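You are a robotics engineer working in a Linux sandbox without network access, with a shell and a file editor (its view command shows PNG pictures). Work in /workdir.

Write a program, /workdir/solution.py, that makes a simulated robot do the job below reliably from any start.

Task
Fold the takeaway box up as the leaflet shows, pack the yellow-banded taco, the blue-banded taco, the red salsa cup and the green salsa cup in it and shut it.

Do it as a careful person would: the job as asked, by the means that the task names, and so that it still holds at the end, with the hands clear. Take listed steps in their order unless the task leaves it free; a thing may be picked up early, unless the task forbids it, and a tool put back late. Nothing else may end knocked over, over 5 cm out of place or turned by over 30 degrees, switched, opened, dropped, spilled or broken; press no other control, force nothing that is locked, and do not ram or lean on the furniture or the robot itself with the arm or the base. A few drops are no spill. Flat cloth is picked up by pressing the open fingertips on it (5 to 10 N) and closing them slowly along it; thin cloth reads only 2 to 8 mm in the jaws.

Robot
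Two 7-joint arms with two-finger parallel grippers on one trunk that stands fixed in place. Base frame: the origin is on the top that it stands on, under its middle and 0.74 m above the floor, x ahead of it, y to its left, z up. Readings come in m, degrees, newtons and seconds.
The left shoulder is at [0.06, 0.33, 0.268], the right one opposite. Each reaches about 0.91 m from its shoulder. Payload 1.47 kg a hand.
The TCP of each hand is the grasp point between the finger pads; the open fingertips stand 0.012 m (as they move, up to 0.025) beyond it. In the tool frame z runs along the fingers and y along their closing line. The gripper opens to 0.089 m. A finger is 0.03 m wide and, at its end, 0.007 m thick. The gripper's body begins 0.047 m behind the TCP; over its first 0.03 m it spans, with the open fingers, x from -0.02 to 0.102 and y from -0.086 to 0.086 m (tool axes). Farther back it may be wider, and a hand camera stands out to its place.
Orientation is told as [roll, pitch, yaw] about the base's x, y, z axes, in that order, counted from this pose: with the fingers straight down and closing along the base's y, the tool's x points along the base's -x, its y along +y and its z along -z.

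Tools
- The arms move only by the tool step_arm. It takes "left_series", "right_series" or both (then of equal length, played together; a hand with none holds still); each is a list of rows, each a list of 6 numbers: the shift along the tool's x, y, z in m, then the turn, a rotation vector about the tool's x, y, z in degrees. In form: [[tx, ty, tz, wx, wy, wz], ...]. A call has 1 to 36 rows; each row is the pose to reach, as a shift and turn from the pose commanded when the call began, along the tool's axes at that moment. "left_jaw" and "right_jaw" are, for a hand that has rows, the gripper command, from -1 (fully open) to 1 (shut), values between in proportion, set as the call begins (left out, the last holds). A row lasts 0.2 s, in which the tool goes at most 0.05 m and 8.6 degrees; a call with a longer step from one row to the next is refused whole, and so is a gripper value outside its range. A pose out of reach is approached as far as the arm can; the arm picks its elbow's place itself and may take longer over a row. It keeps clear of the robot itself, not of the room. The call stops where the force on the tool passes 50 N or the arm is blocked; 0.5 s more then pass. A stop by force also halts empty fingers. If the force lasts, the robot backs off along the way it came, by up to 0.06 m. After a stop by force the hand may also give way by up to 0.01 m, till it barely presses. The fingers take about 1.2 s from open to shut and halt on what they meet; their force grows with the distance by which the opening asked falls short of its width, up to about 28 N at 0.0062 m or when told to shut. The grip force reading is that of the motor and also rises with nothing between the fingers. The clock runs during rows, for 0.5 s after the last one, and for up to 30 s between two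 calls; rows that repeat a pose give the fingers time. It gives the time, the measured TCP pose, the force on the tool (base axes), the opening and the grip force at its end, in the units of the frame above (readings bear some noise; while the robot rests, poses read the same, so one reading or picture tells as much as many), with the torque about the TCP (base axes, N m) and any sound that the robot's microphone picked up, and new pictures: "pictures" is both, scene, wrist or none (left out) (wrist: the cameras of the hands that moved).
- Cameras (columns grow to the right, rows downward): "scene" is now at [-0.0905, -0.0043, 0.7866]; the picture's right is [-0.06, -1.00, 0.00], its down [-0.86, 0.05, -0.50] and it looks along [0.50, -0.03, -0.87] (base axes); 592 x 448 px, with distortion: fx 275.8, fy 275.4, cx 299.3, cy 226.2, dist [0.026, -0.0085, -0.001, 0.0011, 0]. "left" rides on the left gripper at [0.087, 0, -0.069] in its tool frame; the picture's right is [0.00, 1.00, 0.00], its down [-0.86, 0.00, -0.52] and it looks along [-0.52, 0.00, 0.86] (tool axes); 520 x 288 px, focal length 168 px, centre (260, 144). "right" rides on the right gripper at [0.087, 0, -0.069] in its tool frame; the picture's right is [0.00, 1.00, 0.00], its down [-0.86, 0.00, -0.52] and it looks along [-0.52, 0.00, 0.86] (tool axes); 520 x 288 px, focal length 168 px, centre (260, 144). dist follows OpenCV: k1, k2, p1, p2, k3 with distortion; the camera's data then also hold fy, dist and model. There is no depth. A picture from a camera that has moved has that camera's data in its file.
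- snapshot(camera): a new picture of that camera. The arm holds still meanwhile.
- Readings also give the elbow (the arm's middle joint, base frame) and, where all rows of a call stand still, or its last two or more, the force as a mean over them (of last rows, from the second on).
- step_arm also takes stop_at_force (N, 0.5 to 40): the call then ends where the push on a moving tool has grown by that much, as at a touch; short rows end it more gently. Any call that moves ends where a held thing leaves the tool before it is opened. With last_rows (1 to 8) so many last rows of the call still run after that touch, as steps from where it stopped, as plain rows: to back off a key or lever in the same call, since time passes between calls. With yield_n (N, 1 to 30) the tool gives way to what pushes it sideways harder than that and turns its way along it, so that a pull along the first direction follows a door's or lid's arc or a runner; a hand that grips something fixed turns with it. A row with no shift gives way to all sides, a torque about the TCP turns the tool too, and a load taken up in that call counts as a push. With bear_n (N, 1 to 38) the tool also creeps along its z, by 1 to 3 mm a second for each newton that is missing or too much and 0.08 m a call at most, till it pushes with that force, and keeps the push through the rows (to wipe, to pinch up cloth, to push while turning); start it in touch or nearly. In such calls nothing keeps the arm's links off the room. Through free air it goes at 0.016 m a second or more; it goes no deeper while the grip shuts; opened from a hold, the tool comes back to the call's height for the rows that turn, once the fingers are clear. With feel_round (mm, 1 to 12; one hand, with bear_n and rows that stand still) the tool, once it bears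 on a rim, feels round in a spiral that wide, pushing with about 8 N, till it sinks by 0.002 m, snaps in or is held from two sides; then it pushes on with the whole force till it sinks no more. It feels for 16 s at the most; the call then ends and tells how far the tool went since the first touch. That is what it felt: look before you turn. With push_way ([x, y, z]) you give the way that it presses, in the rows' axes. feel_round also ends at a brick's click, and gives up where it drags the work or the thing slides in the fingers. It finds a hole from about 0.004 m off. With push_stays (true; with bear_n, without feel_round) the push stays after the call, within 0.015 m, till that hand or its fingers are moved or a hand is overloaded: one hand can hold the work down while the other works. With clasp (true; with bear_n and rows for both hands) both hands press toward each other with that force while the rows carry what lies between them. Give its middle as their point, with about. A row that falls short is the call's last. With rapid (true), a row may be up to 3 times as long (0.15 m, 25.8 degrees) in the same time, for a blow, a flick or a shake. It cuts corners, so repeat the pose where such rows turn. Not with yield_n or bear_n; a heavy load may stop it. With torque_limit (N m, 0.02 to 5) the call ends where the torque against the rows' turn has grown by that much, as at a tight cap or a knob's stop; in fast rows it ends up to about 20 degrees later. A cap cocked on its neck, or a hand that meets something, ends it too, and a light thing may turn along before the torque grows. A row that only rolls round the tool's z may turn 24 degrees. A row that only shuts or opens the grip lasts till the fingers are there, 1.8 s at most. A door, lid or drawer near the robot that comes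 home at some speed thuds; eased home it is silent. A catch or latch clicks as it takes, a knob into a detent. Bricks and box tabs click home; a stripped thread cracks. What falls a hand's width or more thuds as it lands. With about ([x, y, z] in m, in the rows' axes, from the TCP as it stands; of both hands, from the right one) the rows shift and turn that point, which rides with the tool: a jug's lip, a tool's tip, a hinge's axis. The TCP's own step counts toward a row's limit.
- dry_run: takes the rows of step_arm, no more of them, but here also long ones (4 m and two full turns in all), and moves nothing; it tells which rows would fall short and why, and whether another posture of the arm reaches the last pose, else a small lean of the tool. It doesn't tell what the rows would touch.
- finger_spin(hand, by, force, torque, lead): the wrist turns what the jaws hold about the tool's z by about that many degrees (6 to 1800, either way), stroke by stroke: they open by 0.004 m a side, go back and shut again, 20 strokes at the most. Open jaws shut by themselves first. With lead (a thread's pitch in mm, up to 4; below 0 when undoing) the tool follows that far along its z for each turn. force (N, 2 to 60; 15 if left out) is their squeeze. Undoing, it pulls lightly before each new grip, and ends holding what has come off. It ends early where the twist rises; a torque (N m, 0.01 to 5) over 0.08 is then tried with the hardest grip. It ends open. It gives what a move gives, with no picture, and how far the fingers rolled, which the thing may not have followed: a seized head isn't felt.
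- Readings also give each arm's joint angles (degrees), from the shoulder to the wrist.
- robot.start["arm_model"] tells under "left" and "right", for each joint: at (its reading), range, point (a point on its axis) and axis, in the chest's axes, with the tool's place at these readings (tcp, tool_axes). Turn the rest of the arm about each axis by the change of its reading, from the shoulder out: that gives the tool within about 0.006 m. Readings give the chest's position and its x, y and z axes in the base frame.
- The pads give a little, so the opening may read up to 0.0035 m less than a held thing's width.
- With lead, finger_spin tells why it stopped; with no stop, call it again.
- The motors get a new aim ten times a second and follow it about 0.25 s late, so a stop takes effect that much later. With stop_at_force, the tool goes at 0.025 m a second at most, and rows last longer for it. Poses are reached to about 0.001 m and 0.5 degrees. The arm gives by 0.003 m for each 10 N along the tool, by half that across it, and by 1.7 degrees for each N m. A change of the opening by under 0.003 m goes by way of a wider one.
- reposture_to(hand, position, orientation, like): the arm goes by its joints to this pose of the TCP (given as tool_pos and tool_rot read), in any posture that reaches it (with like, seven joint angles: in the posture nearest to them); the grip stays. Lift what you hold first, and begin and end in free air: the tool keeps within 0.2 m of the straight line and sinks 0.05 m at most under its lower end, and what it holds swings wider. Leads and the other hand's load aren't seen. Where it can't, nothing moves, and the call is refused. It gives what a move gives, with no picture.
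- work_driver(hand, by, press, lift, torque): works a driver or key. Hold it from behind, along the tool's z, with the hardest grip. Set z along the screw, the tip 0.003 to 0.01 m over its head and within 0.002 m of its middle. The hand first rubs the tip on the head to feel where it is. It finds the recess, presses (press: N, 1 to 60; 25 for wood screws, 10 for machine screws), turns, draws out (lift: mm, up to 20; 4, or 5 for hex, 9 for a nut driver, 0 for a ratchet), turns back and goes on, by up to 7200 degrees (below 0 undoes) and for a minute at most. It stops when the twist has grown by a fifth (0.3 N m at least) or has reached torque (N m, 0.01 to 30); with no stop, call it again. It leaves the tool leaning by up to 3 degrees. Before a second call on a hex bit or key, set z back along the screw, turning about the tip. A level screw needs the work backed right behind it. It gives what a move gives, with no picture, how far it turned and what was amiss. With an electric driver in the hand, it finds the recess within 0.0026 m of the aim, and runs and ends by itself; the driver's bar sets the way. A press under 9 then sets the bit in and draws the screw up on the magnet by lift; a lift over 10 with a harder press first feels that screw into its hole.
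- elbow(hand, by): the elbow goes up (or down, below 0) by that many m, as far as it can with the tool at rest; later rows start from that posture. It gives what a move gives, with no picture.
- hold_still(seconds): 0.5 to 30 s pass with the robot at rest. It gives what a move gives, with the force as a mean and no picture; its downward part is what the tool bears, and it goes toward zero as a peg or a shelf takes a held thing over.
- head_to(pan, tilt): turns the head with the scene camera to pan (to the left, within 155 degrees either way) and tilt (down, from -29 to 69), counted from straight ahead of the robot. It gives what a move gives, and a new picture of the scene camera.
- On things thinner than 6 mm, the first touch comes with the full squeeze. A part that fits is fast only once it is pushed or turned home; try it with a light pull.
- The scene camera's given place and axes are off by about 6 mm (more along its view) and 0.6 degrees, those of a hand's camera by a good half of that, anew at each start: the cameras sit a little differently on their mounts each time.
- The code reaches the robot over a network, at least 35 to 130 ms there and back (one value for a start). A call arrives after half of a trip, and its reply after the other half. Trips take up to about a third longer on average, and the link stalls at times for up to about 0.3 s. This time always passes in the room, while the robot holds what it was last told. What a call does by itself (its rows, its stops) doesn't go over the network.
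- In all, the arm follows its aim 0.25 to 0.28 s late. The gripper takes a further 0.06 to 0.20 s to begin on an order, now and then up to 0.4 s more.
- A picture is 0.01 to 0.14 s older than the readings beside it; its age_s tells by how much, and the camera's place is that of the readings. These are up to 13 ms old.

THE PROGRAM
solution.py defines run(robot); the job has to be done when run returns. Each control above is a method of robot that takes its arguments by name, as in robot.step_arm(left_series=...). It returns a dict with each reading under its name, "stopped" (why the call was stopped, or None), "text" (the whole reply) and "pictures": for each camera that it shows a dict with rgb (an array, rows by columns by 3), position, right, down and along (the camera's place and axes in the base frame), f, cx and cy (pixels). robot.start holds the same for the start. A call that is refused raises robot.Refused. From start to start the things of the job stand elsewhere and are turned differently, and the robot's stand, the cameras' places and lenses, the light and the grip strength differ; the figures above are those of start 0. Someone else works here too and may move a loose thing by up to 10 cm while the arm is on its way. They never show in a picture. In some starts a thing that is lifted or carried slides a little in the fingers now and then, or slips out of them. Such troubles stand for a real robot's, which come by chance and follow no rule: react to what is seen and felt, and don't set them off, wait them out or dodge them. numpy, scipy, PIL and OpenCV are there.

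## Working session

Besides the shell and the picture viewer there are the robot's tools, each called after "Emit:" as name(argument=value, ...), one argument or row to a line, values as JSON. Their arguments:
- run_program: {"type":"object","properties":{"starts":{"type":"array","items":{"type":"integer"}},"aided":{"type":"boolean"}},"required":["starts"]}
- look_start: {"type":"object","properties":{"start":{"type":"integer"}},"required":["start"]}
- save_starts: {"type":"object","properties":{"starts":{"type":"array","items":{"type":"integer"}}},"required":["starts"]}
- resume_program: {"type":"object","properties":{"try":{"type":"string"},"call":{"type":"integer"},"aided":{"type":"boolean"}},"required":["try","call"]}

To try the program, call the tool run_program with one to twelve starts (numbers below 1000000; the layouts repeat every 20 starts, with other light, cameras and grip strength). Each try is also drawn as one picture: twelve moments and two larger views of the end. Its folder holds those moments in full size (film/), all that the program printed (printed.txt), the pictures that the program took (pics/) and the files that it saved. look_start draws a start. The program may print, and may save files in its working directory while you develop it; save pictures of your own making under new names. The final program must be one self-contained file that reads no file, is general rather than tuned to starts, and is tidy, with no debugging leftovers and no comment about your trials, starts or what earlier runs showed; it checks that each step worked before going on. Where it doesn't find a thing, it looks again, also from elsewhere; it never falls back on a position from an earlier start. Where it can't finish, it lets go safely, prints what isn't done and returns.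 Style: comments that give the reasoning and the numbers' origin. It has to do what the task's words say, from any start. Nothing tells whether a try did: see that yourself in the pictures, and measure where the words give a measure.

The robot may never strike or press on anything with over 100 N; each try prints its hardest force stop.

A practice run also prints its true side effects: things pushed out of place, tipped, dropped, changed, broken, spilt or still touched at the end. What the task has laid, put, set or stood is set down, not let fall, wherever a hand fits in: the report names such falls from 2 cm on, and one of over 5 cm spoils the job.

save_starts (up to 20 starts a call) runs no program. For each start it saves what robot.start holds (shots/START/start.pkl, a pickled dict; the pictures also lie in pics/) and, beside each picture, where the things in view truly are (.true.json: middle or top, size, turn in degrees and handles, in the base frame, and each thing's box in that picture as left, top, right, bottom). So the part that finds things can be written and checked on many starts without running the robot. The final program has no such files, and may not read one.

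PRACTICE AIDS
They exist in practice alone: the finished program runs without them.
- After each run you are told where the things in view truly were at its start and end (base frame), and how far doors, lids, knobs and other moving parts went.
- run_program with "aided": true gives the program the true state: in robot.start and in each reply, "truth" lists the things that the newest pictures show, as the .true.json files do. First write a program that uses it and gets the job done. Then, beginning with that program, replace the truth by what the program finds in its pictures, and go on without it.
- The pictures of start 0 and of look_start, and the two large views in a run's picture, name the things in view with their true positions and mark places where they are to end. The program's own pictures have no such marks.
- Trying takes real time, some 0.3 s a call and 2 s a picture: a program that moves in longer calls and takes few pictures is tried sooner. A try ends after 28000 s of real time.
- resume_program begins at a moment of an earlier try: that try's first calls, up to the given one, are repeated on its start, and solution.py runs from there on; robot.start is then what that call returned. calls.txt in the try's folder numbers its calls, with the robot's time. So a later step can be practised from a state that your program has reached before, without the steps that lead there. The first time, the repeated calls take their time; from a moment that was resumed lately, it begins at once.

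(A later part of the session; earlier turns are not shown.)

Emit:
run_program(
  starts=[201,203,204,209,210,212,215,216,226,231,220,225],
  aided=true,
)

```text
start 201: the program ran to its end; ended at 1209 s after 571 calls; force stops 0; side effects: none; picture: runs/089_start201/film.png
truly, at the start (base frame, m): takeaway box middle [0.256, 0.061, 0.002], turned 109.0 degrees; yellow-banded taco middle [0.146, -0.191, 0.014], turned 112.0 degrees; takeaway box inside top [0.252, 0.06, 0.003], turned 109.0 degrees; blue-banded taco middle [0.301, -0.331, 0.014], turned 68.0 degrees; green salsa cup middle [0.336, 0.418, 0.015], turned 117.0 degrees; takeaway box left front ear middle [0.383, -0.025, 0.002], turned to -0.0 degrees (shut 90.0, open 0.0); takeaway box front wall middle [0.343, 0.092, 0.002], turned to 0.0 degrees (shut 90.0, open 0.0); takeaway box left wall top middle [0.309, -0.09, 0.002], turned to 0.0 degrees (shut 90.0, open 0.0); takeaway box left inner wall middle [0.32, -0.12, 0.002], turned to 0.0 degrees (shut 90.0, open 0.0); takeaway box left outer wall middle [0.298, -0.059, 0.002], turned to 0.0 degrees (shut 90.0, open 0.0); takeaway box right front ear middle [0.301, 0.208, 0.002], turned to -0.0 degrees (shut 90.0, open 0.0); takeaway box right wall top middle [0.203, 0.212, 0.002], turned to 0.0 degrees (shut 90.0, open 0.0); takeaway box right inner wall middle [0.192, 0.242, 0.002], turned to 0.0 degrees (shut 90.0, open 0.0); takeaway box right outer wall middle [0.213, 0.181, 0.002], turned to 0.0 degrees (shut 90.0, open 0.0); takeaway box left back ear middle [0.21, -0.086, 0.002], turned to 0.0 degrees (shut 90.0, open 0.0); takeaway box right back ear middle [0.128, 0.147, 0.002], turned to 0.0 degrees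 (shut 90.0, open 0.0)
truly, at the end (base frame, m): takeaway box left wall top middle [0.327, -0.098, 0.06], turned to 83.7 degrees (shut 90.0, open 0.0); takeaway box right wall top middle [0.322, 0.093, 0.06], turned to 88.0 degrees (shut 90.0, open 0.0); takeaway box left outer wall middle [0.327, -0.101, 0.031], turned to 89.6 degrees (shut 90.0, open 0.0); takeaway box left inner wall middle [0.327, -0.094, 0.032], turned to 95.6 degrees (shut 90.0, open 0.0); takeaway box right lid wing middle [0.323, 0.082, 0.036], turned to 95.8 degrees (shut 90.0, open 0.0); takeaway box right outer wall middle [0.322, 0.096, 0.031], turned to 89.5 degrees (shut 90.0, open 0.0); takeaway box right inner wall middle [0.322, 0.089, 0.031], turned to 91.3 degrees (shut 90.0, open 0.0); takeaway box lid middle [0.324, -0.002, 0.057], turned to 90.8 degrees (shut 90.0, open 0.0); takeaway box front wall middle [0.389, -0.001, 0.03], turned to 89.0 degrees (shut 90.0, open 0.0); takeaway box back wall middle [0.261, -0.004, 0.031], turned to 91.3 degrees (shut 90.0, open 0.0)
truly, parts that move: takeaway box left front ear turns from 90 (shut) to 0 (open) degrees: -0 at the start, -56.4 to 152.7 on the way, 89.6 at the end; takeaway box front wall turns from 90 (shut) to 0 (open) degrees: 0 at the start, 0 to 154.1 on the way, 89 at the end; takeaway box left wall top turns from 90 (shut) to 0 (open) degrees: 0 at the start, 0 to 98.1 on the way, 83.7 at the end; takeaway box left inner wall turns from 90 (shut) to 0 (open) degrees: 0 at the start, 0 to 110.1 on the way, 95.6 at the end; takeaway box left outer wall turns from 90 (shut) to 0 (open) degrees: 0 at the start, 0 to 90.4 on the way, 89.6 at the end; takeaway box right front ear turns from 90 (shut) to 0 (open) degrees: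 -0 at the start, -56.4 to 146.8 on the way, 89.6 at the end; takeaway box right wall top turns from 90 (shut) to 0 (open) degrees: 0 at the start, 0 to 98.1 on the way, 88 at the end; takeaway box right inner wall turns from 90 (shut) to 0 (open) degrees: 0 at the start, 0 to 109.6 on the way, 91.3 at the end
The box is folded, packed and shut.

start 203: the program ran to its end; ended at 1135 s after 543 calls; force stops 0; side effects: none; picture: runs/089_start203/film.png
truly, at the start (base frame, m): takeaway box middle [0.226, 0.087, 0.002], turned 87.0 degrees; yellow-banded taco middle [0.222, -0.231, 0.014], turned -47.0 degrees; takeaway box inside top [0.222, 0.087, 0.003], turned 87.0 degrees; blue-banded taco middle [0.277, -0.344, 0.014], turned 19.0 degrees; red salsa cup middle [0.364, 0.384, 0.015], turned -133.0 degrees; green salsa cup middle [0.181, 0.369, 0.015], turned 155.0 degrees; takeaway box right front ear middle [0.324, 0.206, 0.002], turned to -0.0 degrees (shut 90.0, open 0.0); takeaway box left front ear middle [0.313, -0.04, 0.002], turned to -0.0 degrees (shut 90.0, open 0.0); takeaway box right wall top middle [0.234, 0.247, 0.002], turned to 0.0 degrees (shut 90.0, open 0.0); takeaway box right inner wall middle [0.235, 0.279, 0.002], turned to 0.0 degrees (shut 90.0, open 0.0); takeaway box right outer wall middle [0.232, 0.215, 0.002], turned to 0.0 degrees (shut 90.0, open 0.0); takeaway box left wall top middle [0.219, -0.072, 0.002], turned to 0.0 degrees (shut 90.0, open 0.0); takeaway box left inner wall middle [0.218, -0.104, 0.002], turned to 0.0 degrees (shut 90.0, open 0.0); takeaway box left outer wall middle [0.221, -0.04, 0.002], turned to 0.0 degrees (shut 90.0, open 0.0); takeaway box front wall middle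 [0.319, 0.083, 0.002], turned to 0.0 degrees (shut 90.0, open 0.0); takeaway box right back ear middle [0.14, 0.215, 0.002], turned to 0.0 degrees (shut 90.0, open 0.0)
truly, at the end (base frame, m): takeaway box left wall top middle [0.327, -0.095, 0.06], turned to 83.0 degrees (shut 90.0, open 0.0); takeaway box right wall top middle [0.325, 0.095, 0.06], turned to 89.2 degrees (shut 90.0, open 0.0); takeaway box left outer wall middle [0.327, -0.099, 0.031], turned to 89.6 degrees (shut 90.0, open 0.0); takeaway box right lid wing middle [0.326, 0.085, 0.036], turned to 94.3 degrees (shut 90.0, open 0.0); takeaway box right outer wall middle [0.325, 0.098, 0.031], turned to 89.5 degrees (shut 90.0, open 0.0); takeaway box left inner wall middle [0.327, -0.092, 0.032], turned to 96.3 degrees (shut 90.0, open 0.0); takeaway box right inner wall middle [0.325, 0.091, 0.031], turned to 90.1 degrees (shut 90.0, open 0.0); takeaway box lid middle [0.326, 0.0, 0.057], turned to 90.8 degrees (shut 90.0, open 0.0); takeaway box front wall middle [0.391, 0.001, 0.03], turned to 89.0 degrees (shut 90.0, open 0.0); takeaway box back wall middle [0.263, -0.001, 0.031], turned to 91.3 degrees (shut 90.0, open 0.0)
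truly, parts that move: takeaway box right front ear turns from 90 (shut) to 0 (open) degrees: -0 at the start, -44.2 to 149.3 on the way, 89.6 at the end; takeaway box left front ear turns from 90 (shut) to 0 (open) degrees: -0 at the start, -44.2 to 150.9 on the way, 89.6 at the end; takeaway box right wall top turns from 90 (shut) to 0 (open) degrees: 0 at the start, 0 to 98.1 on the way, 89.2 at the end; takeaway box right inner wall turns from 90 (shut) to 0 (open) degrees: 0 at the start, 0 to 110 on the way, 90.1 at the end; takeaway box right outer wall turns from 90 (shut) to 0 (open) degrees: 0 at the start, -0.1 to 90.4 on the way, 89.5 at the end; takeaway box left wall top turns from 90 (shut) to 0 (open) degrees: 0 at the start, 0 to 98.1 on the way, 83 at the end; takeaway box left inner wall turns from 90 (shut) to 0 (open) degrees: 0 at the start, 0 to 109.1 on the way, 96.3 at the end; takeaway box left outer wall turns from 90 (shut) to 0 (open) degrees: 0 at the start, 0 to 90.4 on the way, 89.6 at the end
The box is folded, packed and shut.

start 204: the program ran to its end; ended at 1141 s after 526 calls; force stops 0; side effects: none; picture: runs/089_start204/film.png
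truly, at the start (base frame, m): takeaway box middle [0.273, 0.063, 0.002], turned 92.0 degrees; yellow-banded taco middle [0.268, -0.254, 0.014], turned -49.0 degrees; takeaway box inside top [0.269, 0.063, 0.003], turned 92.0 degrees; blue-banded taco middle [0.151, -0.193, 0.014], turned -50.0 degrees; red salsa cup middle [0.314, 0.408, 0.015], turned -126.0 degrees; green salsa cup middle [0.176, 0.45, 0.015], turned 109.0 degrees; takeaway box left front ear middle [0.369, -0.057, 0.002], turned to -0.0 degrees (shut 90.0, open 0.0); takeaway box front wall middle [0.365, 0.066, 0.002], turned to 0.0 degrees (shut 90.0, open 0.0); takeaway box left outer wall middle [0.277, -0.065, 0.002], turned to 0.0 degrees (shut 90.0, open 0.0); takeaway box left wall top middle [0.278, -0.097, 0.002], turned to 0.0 degrees (shut 90.0, open 0.0); takeaway box left inner wall middle [0.279, -0.129, 0.002], turned to 0.0 degrees (shut 90.0, open 0.0); takeaway box right front ear middle [0.36, 0.189, 0.002], turned to -0.0 degrees (shut 90.0, open 0.0)
truly, at the end (base frame, m): takeaway box right wall top middle [0.328, 0.098, 0.06], turned to 85.9 degrees (shut 90.0, open 0.0); takeaway box left wall top middle [0.321, -0.093, 0.06], turned to 86.8 degrees (shut 90.0, open 0.0); takeaway box right outer wall middle [0.328, 0.101, 0.031], turned to 89.5 degrees (shut 90.0, open 0.0); takeaway box right inner wall middle [0.328, 0.094, 0.031], turned to 93.4 degrees (shut 90.0, open 0.0); takeaway box left lid wing middle [0.322, -0.083, 0.036], turned to 95.3 degrees (shut 90.0, open 0.0); takeaway box left outer wall middle [0.321, -0.096, 0.031], turned to 89.5 degrees (shut 90.0, open 0.0); takeaway box left inner wall middle [0.321, -0.089, 0.031], turned to 92.5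 degrees (shut 90.0, open 0.0); takeaway box lid middle [0.324, 0.002, 0.057], turned to 90.8 degrees (shut 90.0, open 0.0); takeaway box front wall middle [0.389, 0.0, 0.03], turned to 89.0 degrees (shut 90.0, open 0.0); takeaway box back wall middle [0.261, 0.005, 0.031], turned to 91.3 degrees (shut 90.0, open 0.0)
truly, parts that move: takeaway box left front ear turns from 90 (shut) to 0 (open) degrees: -0 at the start, -47.7 to 149.6 on the way, 89.6 at the end; takeaway box front wall turns from 90 (shut) to 0 (open) degrees: 0 at the start, 0 to 151.6 on the way, 89 at the end; takeaway box left outer wall turns from 90 (shut) to 0 (open) degrees: 0 at the start, 0 to 90.4 on the way, 89.5 at the end; takeaway box left wall top turns from 90 (shut) to 0 (open) degrees: 0 at the start, 0 to 98.3 on the way, 86.8 at the end; takeaway box left inner wall turns from 90 (shut) to 0 (open) degrees: 0 at the start, 0 to 109.7 on the way, 92.5 at the end; takeaway box right front ear turns from 90 (shut) to 0 (open) degrees: -0 at the start, -47.7 to 149.4 on the way, 89.6 at the end; takeaway box left back ear turns from 90 (shut) to 0 (open) degrees: 0 at the start, -27.8 to 143.7 on the way, 89.5 at the end; takeaway box right inner wall turns from 90 (shut) to 0 (open) degrees: 0 at the start, 0 to 108.7 on the way, 93.4 at the end
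The box is folded, packed and shut.

start 209: the program ran to its end; ended at 1148 s after 541 calls; force stops 0; side effects: none; picture: runs/089_start209/film.png
truly, at the start (base frame, m): takeaway box middle [0.252, 0.03, 0.002], turned 53.0 degrees; yellow-banded taco middle [0.269, -0.341, 0.014], turned 116.0 degrees; takeaway box inside top [0.248, 0.032, 0.003], turned 53.0 degrees; blue-banded taco middle [0.076, -0.187, 0.014], turned 151.0 degrees; red salsa cup middle [0.239, 0.415, 0.015], turned 137.0 degrees; green salsa cup middle [0.327, 0.348, 0.015], turned 154.0 degrees; takeaway box right inner wall middle [0.367, 0.183, 0.002], turned to 0.0 degrees (shut 90.0, open 0.0); takeaway box right wall top middle [0.348, 0.158, 0.002], turned to 0.0 degrees (shut 90.0, open 0.0); takeaway box right outer wall middle [0.328, 0.132, 0.002], turned to 0.0 degrees (shut 90.0, open 0.0); takeaway box front wall middle [0.326, -0.026, 0.002], turned to 0.0 degrees (shut 90.0, open 0.0); takeaway box right back ear middle [0.252, 0.184, 0.002], turned to 0.0 degrees (shut 90.0, open 0.0); takeaway box right front ear middle [0.399, 0.074, 0.002], turned to -0.0 degrees (shut 90.0, open 0.0); takeaway box left front ear middle [0.251, -0.124, 0.002], turned to -0.0 degrees (shut 90.0, open 0.0); takeaway box right lid wing middle [0.168, 0.228, 0.002], turned to 0.0 degrees (shut 90.0, open 0.0); takeaway box left outer wall middle [0.175, -0.072, 0.002], turned to 0.0 degrees (shut 90.0, open 0.0); takeaway box back wall middle [0.177, 0.086, 0.002], turned to -0.0 degrees (shut 90.0, open 0.0)
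truly, at the end (base frame, m): takeaway box right wall top middle [0.325, 0.095, 0.06], turned to 88.1 degrees (shut 90.0, open 0.0); takeaway box left wall top middle [0.327, -0.095, 0.06], turned to 88.2 degrees (shut 90.0, open 0.0); takeaway box right lid wing middle [0.326, 0.085, 0.036], turned to 95.0 degrees (shut 90.0, open 0.0); takeaway box right outer wall middle [0.325, 0.099, 0.031], turned to 89.5 degrees (shut 90.0, open 0.0); takeaway box left lid wing middle [0.328, -0.086, 0.036], turned to 93.8 degrees (shut 90.0, open 0.0); takeaway box left outer wall middle [0.327, -0.099, 0.031], turned to 89.5 degrees (shut 90.0, open 0.0); takeaway box right inner wall middle [0.325, 0.091, 0.031], turned to 91.1 degrees (shut 90.0, open 0.0); takeaway box left inner wall middle [0.327, -0.091, 0.031], turned to 91.1 degrees (shut 90.0, open 0.0); takeaway box lid middle [0.326, 0.0, 0.057], turned to 90.8 degrees (shut 90.0, open 0.0); takeaway box front wall middle [0.391, 0.001, 0.03], turned to 89.1 degrees (shut 90.0, open 0.0); takeaway box back wall middle [0.263, -0.001, 0.031], turned to 91.3 degrees (shut 90.0, open 0.0)
truly, parts that move: takeaway box right inner wall turns from 90 (shut) to 0 (open) degrees: 0 at the start, 0 to 110 on the way, 91.1 at the end; takeaway box right wall top turns from 90 (shut) to 0 (open) degrees: 0 at the start, 0 to 98.1 on the way, 88.1 at the end; takeaway box right outer wall turns from 90 (shut) to 0 (open) degrees: 0 at the start, -0.1 to 90.4 on the way, 89.5 at the end; takeaway box front wall turns from 90 (shut) to 0 (open) degrees: 0 at the start, 0 to 156.1 on the way, 89.1 at the end; takeaway box right back ear turns from 90 (shut) to 0 (open) degrees: 0 at the start, -27.3 to 143.6 on the way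, 89.5 at the end; takeaway box right front ear turns from 90 (shut) to 0 (open) degrees: -0 at the start, -63.2 to 151 on the way, 89.6 at the end; takeaway box left front ear turns from 90 (shut) to 0 (open) degrees: -0 at the start, -63.2 to 150.8 on the way, 89.6 at the end; takeaway box right lid wing turns from 90 (shut) to 0 (open) degrees: 0 at the start, 0 to 160.4 on the way, 95 at the end
The box is folded, packed and shut.

start 210: the program ran to its end; ended at 1329 s after 636 calls; force stops 1, the hardest at 50 N; side effects: none; picture: runs/089_start210/film.png
truly, at the start (base frame, m): takeaway box middle [0.244, 0.046, 0.002], turned 65.0 degrees; yellow-banded taco middle [0.276, -0.335, 0.014], turned -30.0 degrees; takeaway box inside top [0.24, 0.047, 0.003], turned 65.0 degrees; blue-banded taco middle [0.053, -0.225, 0.014], turned 156.0 degrees; red salsa cup middle [0.191, 0.285, 0.015], turned 161.0 degrees; green salsa cup middle [0.244, 0.399, 0.015], turned -3.0 degrees; takeaway box right inner wall middle [0.326, 0.219, 0.002], turned to 0.0 degrees (shut 90.0, open 0.0); takeaway box right wall top middle [0.312, 0.19, 0.002], turned to 0.0 degrees (shut 90.0, open 0.0); takeaway box front wall middle [0.328, 0.006, 0.002], turned to 0.0 degrees (shut 90.0, open 0.0); takeaway box right outer wall middle [0.299, 0.161, 0.002], turned to 0.0 degrees (shut 90.0, open 0.0); takeaway box right front ear middle [0.38, 0.118, 0.002], turned to -0.0 degrees (shut 90.0, open 0.0); takeaway box left front ear middle [0.274, -0.105, 0.002], turned to -0.0 degrees (shut 90.0, open 0.0); takeaway box right back ear middle [0.214, 0.196, 0.002], turned to 0.0 degrees (shut 90.0, open 0.0); takeaway box left outer wall middle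 [0.19, -0.07, 0.002], turned to 0.0 degrees (shut 90.0, open 0.0); takeaway box left wall top middle [0.176, -0.099, 0.002], turned to 0.0 degrees (shut 90.0, open 0.0); takeaway box left inner wall middle [0.162, -0.128, 0.002], turned to 0.0 degrees (shut 90.0, open 0.0)
truly, at the end (base frame, m): takeaway box right wall top middle [0.329, 0.099, 0.06], turned to 85.5 degrees (shut 90.0, open 0.0); takeaway box left wall top middle [0.323, -0.091, 0.06], turned to 87.1 degrees (shut 90.0, open 0.0); takeaway box right outer wall middle [0.33, 0.102, 0.031], turned to 89.5 degrees (shut 90.0, open 0.0); takeaway box right inner wall middle [0.329, 0.095, 0.032], turned to 93.7 degrees (shut 90.0, open 0.0); takeaway box left lid wing middle [0.324, -0.081, 0.036], turned to 95.8 degrees (shut 90.0, open 0.0); takeaway box left outer wall middle [0.322, -0.094, 0.031], turned to 89.5 degrees (shut 90.0, open 0.0); takeaway box left inner wall middle [0.323, -0.087, 0.031], turned to 92.2 degrees (shut 90.0, open 0.0); takeaway box lid middle [0.326, 0.004, 0.057], turned to 90.8 degrees (shut 90.0, open 0.0); takeaway box front wall middle [0.39, 0.002, 0.03], turned to 89.0 degrees (shut 90.0, open 0.0); takeaway box back wall middle [0.263, 0.006, 0.031], turned to 91.3 degrees (shut 90.0, open 0.0)
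truly, parts that move: takeaway box right inner wall turns from 90 (shut) to 0 (open) degrees: 0 at the start, 0 to 109.7 on the way, 93.7 at the end; takeaway box right wall top turns from 90 (shut) to 0 (open) degrees: 0 at the start, 0 to 98.3 on the way, 85.5 at the end; takeaway box front wall turns from 90 (shut) to 0 (open) degrees: 0 at the start, 0 to 153.8 on the way, 89 at the end; takeaway box right outer wall turns from 90 (shut) to 0 (open) degrees: 0 at the start, -0.1 to 90.4 on the way, 89.5 at the end; takeaway box right front ear turns from 90 (shut) to 0 (open) degrees: -0 at the start, -55.6 to 151.1 on the way, 89.6 at the end; takeaway box left front ear turns from 90 (shut) to 0 (open) degrees: -0 at the start, -55.6 to 152.4 on the way, 89.6 at the end; takeaway box right back ear turns from 90 (shut) to 0 (open) degrees: 0 at the start, -27.8 to 144.1 on the way, 89.6 at the end; takeaway box left outer wall turns from 90 (shut) to 0 (open) degrees: 0 at the start, 0 to 90.4 on the way, 89.5 at the end
While trying to lock one side wall: the right hand was stopped: stopped in row 3 (left hand): the force on the tool passed its limit at 50 N (the readings are from after the stop); the commanded pose is now the measured one.
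The box is folded, packed and shut.

start 212: the program ran to its end; ended at 1143 s after 547 calls; force stops 0; side effects: none; picture: runs/089_start212/film.png
truly, at the start (base frame, m): takeaway box middle [0.235, 0.066, 0.002], turned 106.0 degrees; yellow-banded taco middle [0.319, -0.336, 0.014], turned -53.0 degrees; takeaway box inside top [0.231, 0.065, 0.003], turned 106.0 degrees; blue-banded taco middle [0.158, -0.267, 0.014], turned 101.0 degrees; red salsa cup middle [0.341, 0.288, 0.015], turned -14.0 degrees; green salsa cup middle [0.27, 0.352, 0.015], turned 97.0 degrees; takeaway box right front ear middle [0.29, 0.21, 0.002], turned to -0.0 degrees (shut 90.0, open 0.0); takeaway box left inner wall middle [0.286, -0.118, 0.002], turned to 0.0 degrees (shut 90.0, open 0.0); takeaway box left wall top middle [0.278, -0.088, 0.002], turned to 0.0 degrees (shut 90.0, open 0.0); takeaway box left front ear middle [0.356, -0.028, 0.002], turned to -0.0 degrees (shut 90.0, open 0.0); takeaway box front wall middle [0.324, 0.091, 0.002], turned to 0.0 degrees (shut 90.0, open 0.0); takeaway box left outer wall middle [0.269, -0.056, 0.002], turned to 0.0 degrees (shut 90.0, open 0.0); takeaway box right wall top middle [0.192, 0.22, 0.002], turned to 0.0 degrees (shut 90.0, open 0.0); takeaway box right outer wall middle [0.2, 0.189, 0.002], turned to 0.0 degrees (shut 90.0, open 0.0); takeaway box right inner wall middle [0.183, 0.251, 0.002], turned to 0.0 degrees (shut 90.0, open 0.0); takeaway box left back ear middle [0.18, -0.077, 0.002], turned to 0.0 degrees (shut 90.0, open 0.0)
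truly, at the end (base frame, m): takeaway box right wall top middle [0.324, 0.097, 0.06], turned to 87.3 degrees (shut 90.0, open 0.0); takeaway box left wall top middle [0.325, -0.094, 0.06], turned to 84.4 degrees (shut 90.0, open 0.0); takeaway box right lid wing middle [0.325, 0.087, 0.036], turned to 94.5 degrees (shut 90.0, open 0.0); takeaway box right outer wall middle [0.324, 0.1, 0.031], turned to 89.5 degrees (shut 90.0, open 0.0); takeaway box left outer wall middle [0.325, -0.097, 0.031], turned to 89.5 degrees (shut 90.0, open 0.0); takeaway box right inner wall middle [0.324, 0.093, 0.031], turned to 92.0 degrees (shut 90.0, open 0.0); takeaway box left inner wall middle [0.325, -0.09, 0.032], turned to 94.9 degrees (shut 90.0, open 0.0); takeaway box lid middle [0.324, 0.001, 0.057], turned to 90.8 degrees (shut 90.0, open 0.0); takeaway box front wall middle [0.389, 0.001, 0.03], turned to 89.0 degrees (shut 90.0, open 0.0); takeaway box back wall middle [0.261, 0.001, 0.031], turned to 91.3 degrees (shut 90.0, open 0.0)
truly, parts that move: takeaway box right front ear turns from 90 (shut) to 0 (open) degrees: -0 at the start, -56.8 to 151.7 on the way, 89.6 at the end; takeaway box left inner wall turns from 90 (shut) to 0 (open) degrees: 0 at the start, 0 to 109.4 on the way, 94.9 at the end; takeaway box left wall top turns from 90 (shut) to 0 (open) degrees: 0 at the start, 0 to 98.1 on the way, 84.4 at the end; takeaway box left front ear turns from 90 (shut) to 0 (open) degrees: -0 at the start, -56.8 to 151.6 on the way, 89.6 at the end; takeaway box front wall turns from 90 (shut) to 0 (open) degrees: 0 at the start, 0 to 154.2 on the way, 89 at the end; takeaway box left outer wall turns from 90 (shut) to 0 (open) degrees: 0 at the start,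 -0.2 to 90.2 on the way, 89.5 at the end; takeaway box right wall top turns from 90 (shut) to 0 (open) degrees: 0 at the start, 0 to 98.1 on the way, 87.3 at the end; takeaway box right outer wall turns from 90 (shut) to 0 (open) degrees: 0 at the start, 0 to 90.4 on the way, 89.5 at the end
The box is folded, packed and shut.

start 215: the program ran to its end; ended at 1194 s after 571 calls; force stops 0; side effects: none; picture: runs/089_start215/film.png
truly, at the start (base frame, m): takeaway box middle [0.2, -0.049, 0.002], turned 82.0 degrees; yellow-banded taco middle [0.205, -0.375, 0.014], turned -159.0 degrees; takeaway box inside top [0.196, -0.049, 0.003], turned 82.0 degrees; blue-banded taco middle [0.169, -0.497, 0.014], turned 57.0 degrees; red salsa cup middle [0.025, 0.221, 0.015], turned -139.0 degrees; green salsa cup middle [0.247, 0.258, 0.015], turned 175.0 degrees; takeaway box front wall middle [0.292, -0.062, 0.002], turned to 0.0 degrees (shut 90.0, open 0.0); takeaway box right front ear middle [0.308, 0.061, 0.002], turned to -0.0 degrees (shut 90.0, open 0.0); takeaway box left front ear middle [0.275, -0.184, 0.002], turned to -0.0 degrees (shut 90.0, open 0.0); takeaway box right outer wall middle [0.217, 0.077, 0.002], turned to 0.0 degrees (shut 90.0, open 0.0); takeaway box right wall top middle [0.222, 0.109, 0.002], turned to 0.0 degrees (shut 90.0, open 0.0); takeaway box right inner wall middle [0.226, 0.141, 0.002], turned to 0.0 degrees (shut 90.0, open 0.0); takeaway box left outer wall middle [0.183, -0.175, 0.002], turned to 0.0 degrees (shut 90.0, open 0.0); takeaway box left wall top middle [0.179, -0.208, 0.002], turned to 0.0 degrees (shut 90.0, open 0.0); takeaway box back wall middle [0.108, -0.037, 0.002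], turned to -0.0 degrees (shut 90.0, open 0.0); takeaway box right back ear middle [0.126, 0.086, 0.002], turned to 0.0 degrees (shut 90.0, open 0.0)
truly, at the end (base frame, m): takeaway box right wall top middle [0.277, 0.097, 0.059], turned to 91.6 degrees (shut 90.0, open 0.0); takeaway box left wall top middle [0.269, -0.093, 0.06], turned to 86.9 degrees (shut 90.0, open 0.0); takeaway box right outer wall middle [0.277, 0.101, 0.031], turned to 89.5 degrees (shut 90.0, open 0.0); takeaway box right lid wing middle [0.277, 0.087, 0.036], turned to 95.7 degrees (shut 90.0, open 0.0); takeaway box right inner wall middle [0.276, 0.094, 0.031], turned to 87.7 degrees (shut 90.0, open 0.0); takeaway box left lid wing middle [0.271, -0.082, 0.036], turned to 96.2 degrees (shut 90.0, open 0.0); takeaway box left outer wall middle [0.269, -0.096, 0.031], turned to 89.5 degrees (shut 90.0, open 0.0); takeaway box left inner wall middle [0.27, -0.089, 0.031], turned to 92.3 degrees (shut 90.0, open 0.0); takeaway box lid middle [0.273, 0.002, 0.057], turned to 90.8 degrees (shut 90.0, open 0.0); takeaway box front wall middle [0.337, 0.0, 0.03], turned to 89.0 degrees (shut 90.0, open 0.0); takeaway box back wall middle [0.21, 0.005, 0.031], turned to 91.3 degrees (shut 90.0, open 0.0)
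truly, parts that move: takeaway box front wall turns from 90 (shut) to 0 (open) degrees: 0 at the start, 0 to 153 on the way, 89 at the end; takeaway box right front ear turns from 90 (shut) to 0 (open) degrees: -0 at the start, -52.6 to 146.8 on the way, 89.6 at the end; takeaway box left front ear turns from 90 (shut) to 0 (open) degrees: -0 at the start, -52.6 to 148.8 on the way, 89.6 at the end; takeaway box right outer wall turns from 90 (shut) to 0 (open) degrees: 0 at the start, 0 to 90.5 on the way, 89.5 at the end; takeaway box right wall top turns from 90 (shut) to 0 (open) degrees: 0 at the start, 0 to 99.1 on the way, 91.6 at the end; takeaway box right inner wall turns from 90 (shut) to 0 (open) degrees: 0 at the start, -1 to 108.1 on the way, 87.7 at the end; takeaway box left outer wall turns from 90 (shut) to 0 (open) degrees: 0 at the start, -0.1 to 90.4 on the way, 89.5 at the end; takeaway box left wall top turns from 90 (shut) to 0 (open) degrees: 0 at the start, 0 to 98 on the way, 86.9 at the end
The box is folded, packed and shut.

start 216: the program ran to its end; ended at 1089 s after 529 calls; force stops 0; side effects: none; picture: runs/089_start216/film.png
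truly, at the start (base frame, m): takeaway box middle [0.25, 0.114, 0.002], turned 85.0 degrees; yellow-banded taco middle [0.079, -0.167, 0.014], turned -168.0 degrees; takeaway box inside top [0.246, 0.115, 0.003], turned 85.0 degrees; blue-banded taco middle [0.235, -0.32, 0.014], turned -82.0 degrees; red salsa cup middle [0.338, 0.374, 0.015], turned -73.0 degrees; takeaway box right inner wall middle [0.267, 0.305, 0.002], turned to 0.0 degrees (shut 90.0, open 0.0); takeaway box right front ear middle [0.352, 0.229, 0.002], turned to -0.0 degrees (shut 90.0, open 0.0); takeaway box right wall top middle [0.264, 0.274, 0.002], turned to 0.0 degrees (shut 90.0, open 0.0); takeaway box left front ear middle [0.33, -0.017, 0.002], turned to -0.0 degrees (shut 90.0, open 0.0); takeaway box right outer wall middle [0.261, 0.241, 0.002], turned to 0.0 degrees (shut 90.0, open 0.0); takeaway box front wall middle [0.342, 0.106, 0.002], turned to 0.0 degrees (shut 90.0, open 0.0); takeaway box left outer wall middle [0.239, -0.013, 0.002], turned to 0.0 degrees (shut 90.0, open 0.0); takeaway box left wall top middle [0.236, -0.045, 0.002], turned to 0.0 degrees (shut 90.0, open 0.0); takeaway box right back ear middle [0.169, 0.245, 0.002], turned to 0.0 degrees (shut 90.0, open 0.0); takeaway box left inner wall middle [0.233, -0.077, 0.002], turned to 0.0 degrees (shut 90.0, open 0.0); takeaway box left back ear middle [0.148, -0.001, 0.002], turned to 0.0 degrees (shut 90.0, open 0.0)
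truly, at the end (base frame, m): takeaway box right wall top middle [0.325, 0.096, 0.06], turned to 89.0 degrees (shut 90.0, open 0.0); takeaway box left wall top middle [0.321, -0.094, 0.06], turned to 87.3 degrees (shut 90.0, open 0.0); takeaway box right lid wing middle [0.326, 0.086, 0.036], turned to 95.9 degrees (shut 90.0, open 0.0); takeaway box right outer wall middle [0.325, 0.1, 0.031], turned to 89.5 degrees (shut 90.0, open 0.0); takeaway box left lid wing middle [0.322, -0.084, 0.036], turned to 94.3 degrees (shut 90.0, open 0.0); takeaway box right inner wall middle [0.325, 0.092, 0.031], turned to 90.3 degrees (shut 90.0, open 0.0); takeaway box left outer wall middle [0.321, -0.097, 0.031], turned to 89.5 degrees (shut 90.0, open 0.0); takeaway box left inner wall middle [0.321, -0.09, 0.031], turned to 92.0 degrees (shut 90.0, open 0.0); takeaway box lid middle [0.323, 0.001, 0.057], turned to 90.8 degrees (shut 90.0, open 0.0); takeaway box front wall middle [0.388, -0.001, 0.03], turned to 89.0 degrees (shut 90.0, open 0.0); takeaway box back wall middle [0.26, 0.003, 0.031], turned to 91.3 degrees (shut 90.0, open 0.0)
truly, parts that move: takeaway box right inner wall turns from 90 (shut) to 0 (open) degrees: 0 at the start, -1.1 to 99.8 on the way, 90.3 at the end; takeaway box right front ear turns from 90 (shut) to 0 (open) degrees: -0 at the start, -55.9 to 148.8 on the way, 89.6 at the end; takeaway box right wall top turns from 90 (shut) to 0 (open) degrees: 0 at the start, 0 to 99 on the way, 89 at the end; takeaway box left front ear turns from 90 (shut) to 0 (open) degrees: -0 at the start, -55.9 to 149.3 on the way, 89.6 at the end; takeaway box right outer wall turns from 90 (shut) to 0 (open) degrees: 0 at the start, -0.1 to 90.4 on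 the way, 89.5 at the end; takeaway box front wall turns from 90 (shut) to 0 (open) degrees: 0 at the start, 0 to 154 on the way, 89 at the end; takeaway box left outer wall turns from 90 (shut) to 0 (open) degrees: 0 at the start, 0 to 90.4 on the way, 89.5 at the end; takeaway box left wall top turns from 90 (shut) to 0 (open) degrees: 0 at the start, 0 to 98.2 on the way, 87.3 at the end
The box is folded, packed and shut.

start 226: the program ran to its end; ended at 1168 s after 571 calls; force stops 0; side effects: none; picture: runs/089_start226/film.png
truly, at the start (base frame, m): takeaway box middle [0.182, -0.067, 0.002], turned 120.0 degrees; yellow-banded taco middle [0.23, -0.381, 0.014], turned -167.0 degrees; takeaway box inside top [0.178, -0.069, 0.003], turned 120.0 degrees; blue-banded taco middle [0.113, -0.494, 0.014], turned -22.0 degrees; red salsa cup middle [0.284, 0.193, 0.015], turned 54.0 degrees; green salsa cup middle [0.2, 0.219, 0.015], turned 139.0 degrees; takeaway box left front ear middle [0.323, -0.128, 0.002], turned to -0.0 degrees (shut 90.0, open 0.0); takeaway box front wall middle [0.262, -0.02, 0.002], turned to 0.0 degrees (shut 90.0, open 0.0); takeaway box right front ear middle [0.199, 0.086, 0.002], turned to -0.0 degrees (shut 90.0, open 0.0); takeaway box left outer wall middle [0.246, -0.177, 0.002], turned to 0.0 degrees (shut 90.0, open 0.0); takeaway box left wall top middle [0.262, -0.205, 0.002], turned to 0.0 degrees (shut 90.0, open 0.0); takeaway box left inner wall middle [0.278, -0.233, 0.002], turned to 0.0 degrees (shut 90.0, open 0.0)
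truly, at the end (base frame, m): takeaway box left wall top middle [0.279, -0.118, 0.06], turned to 89.6 degrees (shut 90.0, open 0.0); takeaway box right wall top middle [0.277, 0.072, 0.06], turned to 84.8 degrees (shut 90.0, open 0.0); takeaway box left lid wing middle [0.279, -0.108, 0.036], turned to 94.8 degrees (shut 90.0, open 0.0); takeaway box left outer wall middle [0.279, -0.122, 0.031], turned to 89.5 degrees (shut 90.0, open 0.0); takeaway box right outer wall middle [0.277, 0.075, 0.031], turned to 89.5 degrees (shut 90.0, open 0.0); takeaway box left inner wall middle [0.279, -0.115, 0.031], turned to 89.6 degrees (shut 90.0, open 0.0); takeaway box right inner wall middle [0.277, 0.068, 0.032], turned to 94.4 degrees (shut 90.0, open 0.0); takeaway box lid middle [0.277, -0.023, 0.057], turned to 90.8 degrees (shut 90.0, open 0.0); takeaway box front wall middle [0.342, -0.022, 0.03], turned to 89.0 degrees (shut 90.0, open 0.0); takeaway box back wall middle [0.214, -0.024, 0.031], turned to 91.3 degrees (shut 90.0, open 0.0)
truly, parts that move: takeaway box left front ear turns from 90 (shut) to 0 (open) degrees: -0 at the start, -55.3 to 147.9 on the way, 89.6 at the end; takeaway box front wall turns from 90 (shut) to 0 (open) degrees: 0 at the start, 0 to 153.7 on the way, 89 at the end; takeaway box right front ear turns from 90 (shut) to 0 (open) degrees: -0 at the start, -55.3 to 148.6 on the way, 89.6 at the end; takeaway box left outer wall turns from 90 (shut) to 0 (open) degrees: 0 at the start, -0.1 to 90.4 on the way, 89.5 at the end; takeaway box left wall top turns from 90 (shut) to 0 (open) degrees: 0 at the start, 0 to 98.2 on the way, 89.6 at the end; takeaway box left inner wall turns from 90 (shut) to 0 (open) degrees: 0 at the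 start, 0 to 108.5 on the way, 89.6 at the end; takeaway box right inner wall turns from 90 (shut) to 0 (open) degrees: 0 at the start, 0 to 108.8 on the way, 94.4 at the end; takeaway box right wall top turns from 90 (shut) to 0 (open) degrees: 0 at the start, 0 to 98.6 on the way, 84.8 at the end
The box is folded, packed and shut.

start 231: the program ran to its end; ended at 1215 s after 594 calls; force stops 1, the hardest at 50 N; side effects: none; picture: runs/089_start231/film.png
truly, at the start (base frame, m): takeaway box middle [0.169, -0.104, 0.002], turned 73.0 degrees; yellow-banded taco middle [0.245, -0.364, 0.014], turned 169.0 degrees; takeaway box inside top [0.165, -0.103, 0.003], turned 73.0 degrees; blue-banded taco middle [0.057, -0.479, 0.014], turned -73.0 degrees; red salsa cup middle [0.13, 0.202, 0.015], turned -150.0 degrees; green salsa cup middle [0.203, 0.212, 0.015], turned 7.0 degrees; takeaway box right front ear middle [0.293, -0.014, 0.002], turned to -0.0 degrees (shut 90.0, open 0.0); takeaway box front wall middle [0.257, -0.132, 0.002], turned to 0.0 degrees (shut 90.0, open 0.0); takeaway box right outer wall middle [0.207, 0.018, 0.002], turned to 0.0 degrees (shut 90.0, open 0.0); takeaway box right wall top middle [0.216, 0.048, 0.002], turned to 0.0 degrees (shut 90.0, open 0.0); takeaway box right inner wall middle [0.226, 0.079, 0.002], turned to 0.0 degrees (shut 90.0, open 0.0); takeaway box left front ear middle [0.22, -0.249, 0.002], turned to -0.0 degrees (shut 90.0, open 0.0); takeaway box right back ear middle [0.118, 0.041, 0.002], turned to 0.0 degrees (shut 90.0, open 0.0); takeaway box back wall middle [0.08, -0.076, 0.002], turned to 0.0 degrees (shut 90.0, open 0.0); takeaway box left outer wall middle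 [0.131, -0.226, 0.002], turned to 0.0 degrees (shut 90.0, open 0.0); takeaway box left wall top middle [0.121, -0.257, 0.002], turned to 0.0 degrees (shut 90.0, open 0.0)
truly, at the end (base frame, m): takeaway box left wall top middle [0.282, -0.098, 0.06], turned to 91.0 degrees (shut 90.0, open 0.0); takeaway box right wall top middle [0.272, 0.092, 0.06], turned to 86.5 degrees (shut 90.0, open 0.0); takeaway box left outer wall middle [0.282, -0.101, 0.031], turned to 89.5 degrees (shut 90.0, open 0.0); takeaway box left lid wing middle [0.282, -0.088, 0.036], turned to 95.0 degrees (shut 90.0, open 0.0); takeaway box left inner wall middle [0.281, -0.094, 0.031], turned to 88.3 degrees (shut 90.0, open 0.0); takeaway box right lid wing middle [0.273, 0.082, 0.036], turned to 95.8 degrees (shut 90.0, open 0.0); takeaway box right outer wall middle [0.271, 0.095, 0.031], turned to 89.5 degrees (shut 90.0, open 0.0); takeaway box right inner wall middle [0.272, 0.088, 0.031], turned to 92.7 degrees (shut 90.0, open 0.0); takeaway box lid middle [0.276, -0.003, 0.057], turned to 90.8 degrees (shut 90.0, open 0.0); takeaway box front wall middle [0.341, 0.0, 0.03], turned to 89.0 degrees (shut 90.0, open 0.0); takeaway box back wall middle [0.213, -0.006, 0.031], turned to 91.3 degrees (shut 90.0, open 0.0)
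truly, parts that move: takeaway box right front ear turns from 90 (shut) to 0 (open) degrees: -0 at the start, -54.5 to 147.1 on the way, 89.6 at the end; takeaway box front wall turns from 90 (shut) to 0 (open) degrees: 0 at the start, 0 to 153.5 on the way, 89 at the end; takeaway box right outer wall turns from 90 (shut) to 0 (open) degrees: 0 at the start, -0.1 to 90.4 on the way, 89.5 at the end; takeaway box right wall top turns from 90 (shut) to 0 (open) degrees: 0 at the start, 0 to 98.2 on the way, 86.5 at the end; takeaway box right inner wall turns from 90 (shut) to 0 (open) degrees: 0 at the start, 0 to 108.8 on the way, 92.7 at the end; takeaway box left front ear turns from 90 (shut) to 0 (open) degrees: -0 at the start, -54.5 to 151 on the way, 89.6 at the end; takeaway box right back ear turns from 90 (shut) to 0 (open) degrees: 0 at the start, -22.8 to 146.2 on the way, 89.5 at the end; takeaway box back wall turns from 90 (shut) to 0 (open) degrees: 0 at the start, -0.4 to 145.8 on the way, 91.3 at the end
While trying to raise the front wall: the right hand was stopped: stopped in row 3 (left hand): the force on the tool passed its limit at 50 N (the readings are from after the stop); the commanded pose is now the measured one.
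While trying to crease the back wall: the right hand cannot reach its place.
The box is folded, packed and shut.

start 220: the program ran to its end; ended at 1128 s after 546 calls; force stops 0; side effects: none; picture: runs/089_start220/film.png
truly, at the start (base frame, m): takeaway box middle [0.277, 0.038, 0.002], turned 80.0 degrees; yellow-banded taco middle [0.093, -0.197, 0.014], turned 5.0 degrees; takeaway box inside top [0.273, 0.039, 0.003], turned 80.0 degrees; blue-banded taco middle [0.212, -0.279, 0.014], turned 111.0 degrees; red salsa cup middle [0.233, 0.344, 0.015], turned 48.0 degrees; green salsa cup middle [0.306, 0.318, 0.015], turned -81.0 degrees; takeaway box left front ear middle [0.345, -0.099, 0.002], turned to -0.0 degrees (shut 90.0, open 0.0); takeaway box right inner wall middle [0.31, 0.227, 0.002], turned to 0.0 degrees (shut 90.0, open 0.0); takeaway box front wall middle [0.368, 0.022, 0.002], turned to 0.0 degrees (shut 90.0, open 0.0); takeaway box right wall top middle [0.305, 0.196, 0.002], turned to 0.0 degrees (shut 90.0, open 0.0); takeaway box left outer wall middle [0.254, -0.087, 0.002], turned to 0.0 degrees (shut 90.0, open 0.0); takeaway box right outer wall middle [0.299, 0.164, 0.002], turned to 0.0 degrees (shut 90.0, open 0.0); takeaway box left wall top middle [0.248, -0.119, 0.002], turned to 0.0 degrees (shut 90.0, open 0.0); takeaway box right front ear middle [0.389, 0.144, 0.002], turned to -0.0 degrees (shut 90.0, open 0.0); takeaway box left inner wall middle [0.243, -0.15, 0.002], turned to 0.0 degrees (shut 90.0, open 0.0); takeaway box right back ear middle [0.208, 0.176, 0.002], turned to 0.0 degrees (shut 90.0, open 0.0)
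truly, at the end (base frame, m): takeaway box left wall top middle [0.326, -0.096, 0.06], turned to 86.3 degrees (shut 90.0, open 0.0); takeaway box right wall top middle [0.324, 0.094, 0.06], turned to 86.6 degrees (shut 90.0, open 0.0); takeaway box left outer wall middle [0.326, -0.099, 0.031], turned to 89.5 degrees (shut 90.0, open 0.0); takeaway box left inner wall middle [0.326, -0.092, 0.031], turned to 92.9 degrees (shut 90.0, open 0.0); takeaway box right lid wing middle [0.325, 0.084, 0.036], turned to 95.3 degrees (shut 90.0, open 0.0); takeaway box right outer wall middle [0.324, 0.098, 0.031], turned to 89.5 degrees (shut 90.0, open 0.0); takeaway box right inner wall middle [0.324, 0.09, 0.031], turned to 92.6 degrees (shut 90.0, open 0.0); takeaway box lid middle [0.325, -0.001, 0.057], turned to 90.8 degrees (shut 90.0, open 0.0); takeaway box front wall middle [0.389, 0.0, 0.03], turned to 89.0 degrees (shut 90.0, open 0.0); takeaway box back wall middle [0.262, -0.001, 0.031], turned to 91.3 degrees (shut 90.0, open 0.0)
truly, parts that move: takeaway box left front ear turns from 90 (shut) to 0 (open) degrees: -0 at the start, -43.6 to 151.9 on the way, 89.6 at the end; takeaway box right inner wall turns from 90 (shut) to 0 (open) degrees: 0 at the start, 0 to 109.4 on the way, 92.6 at the end; takeaway box front wall turns from 90 (shut) to 0 (open) degrees: 0 at the start, 0 to 150.6 on the way, 89 at the end; takeaway box right wall top turns from 90 (shut) to 0 (open) degrees: 0 at the start, 0 to 98 on the way, 86.6 at the end; takeaway box left outer wall turns from 90 (shut) to 0 (open) degrees: 0 at the start, 0 to 90.4 on the way, 89.5 at the end; takeaway box right outer wall turns from 90 (shut) to 0 (open) degrees: 0 at the start, -0.1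 to 90.4 on the way, 89.5 at the end; takeaway box left wall top turns from 90 (shut) to 0 (open) degrees: 0 at the start, 0 to 98 on the way, 86.3 at the end; takeaway box right front ear turns from 90 (shut) to 0 (open) degrees: -0 at the start, -43.6 to 151.2 on the way, 89.6 at the end
The box is folded, packed and shut.

start 225: the program ran to its end; ended at 1196 s after 563 calls; force stops 0; side effects: none; picture: runs/089_start225/film.png
truly, at the start (base frame, m): takeaway box middle [0.25, 0.051, 0.002], turned 86.0 degrees; yellow-banded taco middle [0.077, -0.144, 0.014], turned 110.0 degrees; takeaway box inside top [0.246, 0.051, 0.003], turned 86.0 degrees; blue-banded taco middle [0.208, -0.247, 0.014], turned -72.0 degrees; red salsa cup middle [0.276, 0.365, 0.015], turned 160.0 degrees; green salsa cup middle [0.314, 0.476, 0.015], turned 38.0 degrees; takeaway box front wall middle [0.343, 0.044, 0.002], turned to 0.0 degrees (shut 90.0, open 0.0); takeaway box left front ear middle [0.333, -0.079, 0.002], turned to -0.0 degrees (shut 90.0, open 0.0); takeaway box right inner wall middle [0.264, 0.242, 0.002], turned to 0.0 degrees (shut 90.0, open 0.0); takeaway box right wall top middle [0.262, 0.21, 0.002], turned to 0.0 degrees (shut 90.0, open 0.0); takeaway box right front ear middle [0.351, 0.167, 0.002], turned to -0.0 degrees (shut 90.0, open 0.0); takeaway box right outer wall middle [0.26, 0.178, 0.002], turned to 0.0 degrees (shut 90.0, open 0.0); takeaway box left outer wall middle [0.241, -0.076, 0.002], turned to 0.0 degrees (shut 90.0, open 0.0); takeaway box left wall top middle [0.238, -0.108, 0.002], turned to 0.0 degrees (shut 90.0, open 0.0); takeaway box left inner wall middle [0.236, -0.14, 0.002],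 turned to 0.0 degrees (shut 90.0, open 0.0)
truly, at the end (base frame, m): takeaway box left wall top middle [0.327, -0.099, 0.06], turned to 83.0 degrees (shut 90.0, open 0.0); takeaway box right wall top middle [0.325, 0.092, 0.06], turned to 84.8 degrees (shut 90.0, open 0.0); takeaway box left lid wing middle [0.328, -0.088, 0.036], turned to 95.3 degrees (shut 90.0, open 0.0); takeaway box left outer wall middle [0.327, -0.102, 0.031], turned to 89.6 degrees (shut 90.0, open 0.0); takeaway box left inner wall middle [0.327, -0.095, 0.032], turned to 96.2 degrees (shut 90.0, open 0.0); takeaway box right lid wing middle [0.325, 0.083, 0.036], turned to 92.6 degrees (shut 90.0, open 0.0); takeaway box right outer wall middle [0.325, 0.095, 0.031], turned to 89.5 degrees (shut 90.0, open 0.0); takeaway box right inner wall middle [0.325, 0.088, 0.032], turned to 94.5 degrees (shut 90.0, open 0.0); takeaway box lid middle [0.326, -0.003, 0.057], turned to 90.8 degrees (shut 90.0, open 0.0); takeaway box front wall middle [0.39, -0.003, 0.03], turned to 89.0 degrees (shut 90.0, open 0.0); takeaway box back wall middle [0.263, -0.004, 0.031], turned to 91.3 degrees (shut 90.0, open 0.0)
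truly, parts that move: takeaway box front wall turns from 90 (shut) to 0 (open) degrees: 0 at the start, 0 to 151.5 on the way, 89 at the end; takeaway box left front ear turns from 90 (shut) to 0 (open) degrees: -0 at the start, -47.2 to 150.9 on the way, 89.6 at the end; takeaway box right inner wall turns from 90 (shut) to 0 (open) degrees: 0 at the start, -1 to 109.2 on the way, 94.5 at the end; takeaway box right wall top turns from 90 (shut) to 0 (open) degrees: 0 at the start, 0 to 97.9 on the way, 84.8 at the end; takeaway box right front ear turns from 90 (shut) to 0 (open) degrees: -0 at the start, -47.2 to 150.5 on the way, 89.6 at the end; takeaway box right outer wall turns from 90 (shut) to 0 (open) degrees: 0 at the start, -0.2 to 90.4 on the way, 89.5 at the end; takeaway box left outer wall turns from 90 (shut) to 0 (open) degrees: 0 at the start, 0 to 90.4 on the way, 89.6 at the end; takeaway box left wall top turns from 90 (shut) to 0 (open) degrees: 0 at the start, 0 to 98.1 on the way, 83 at the end
The box is folded, packed and shut.
```

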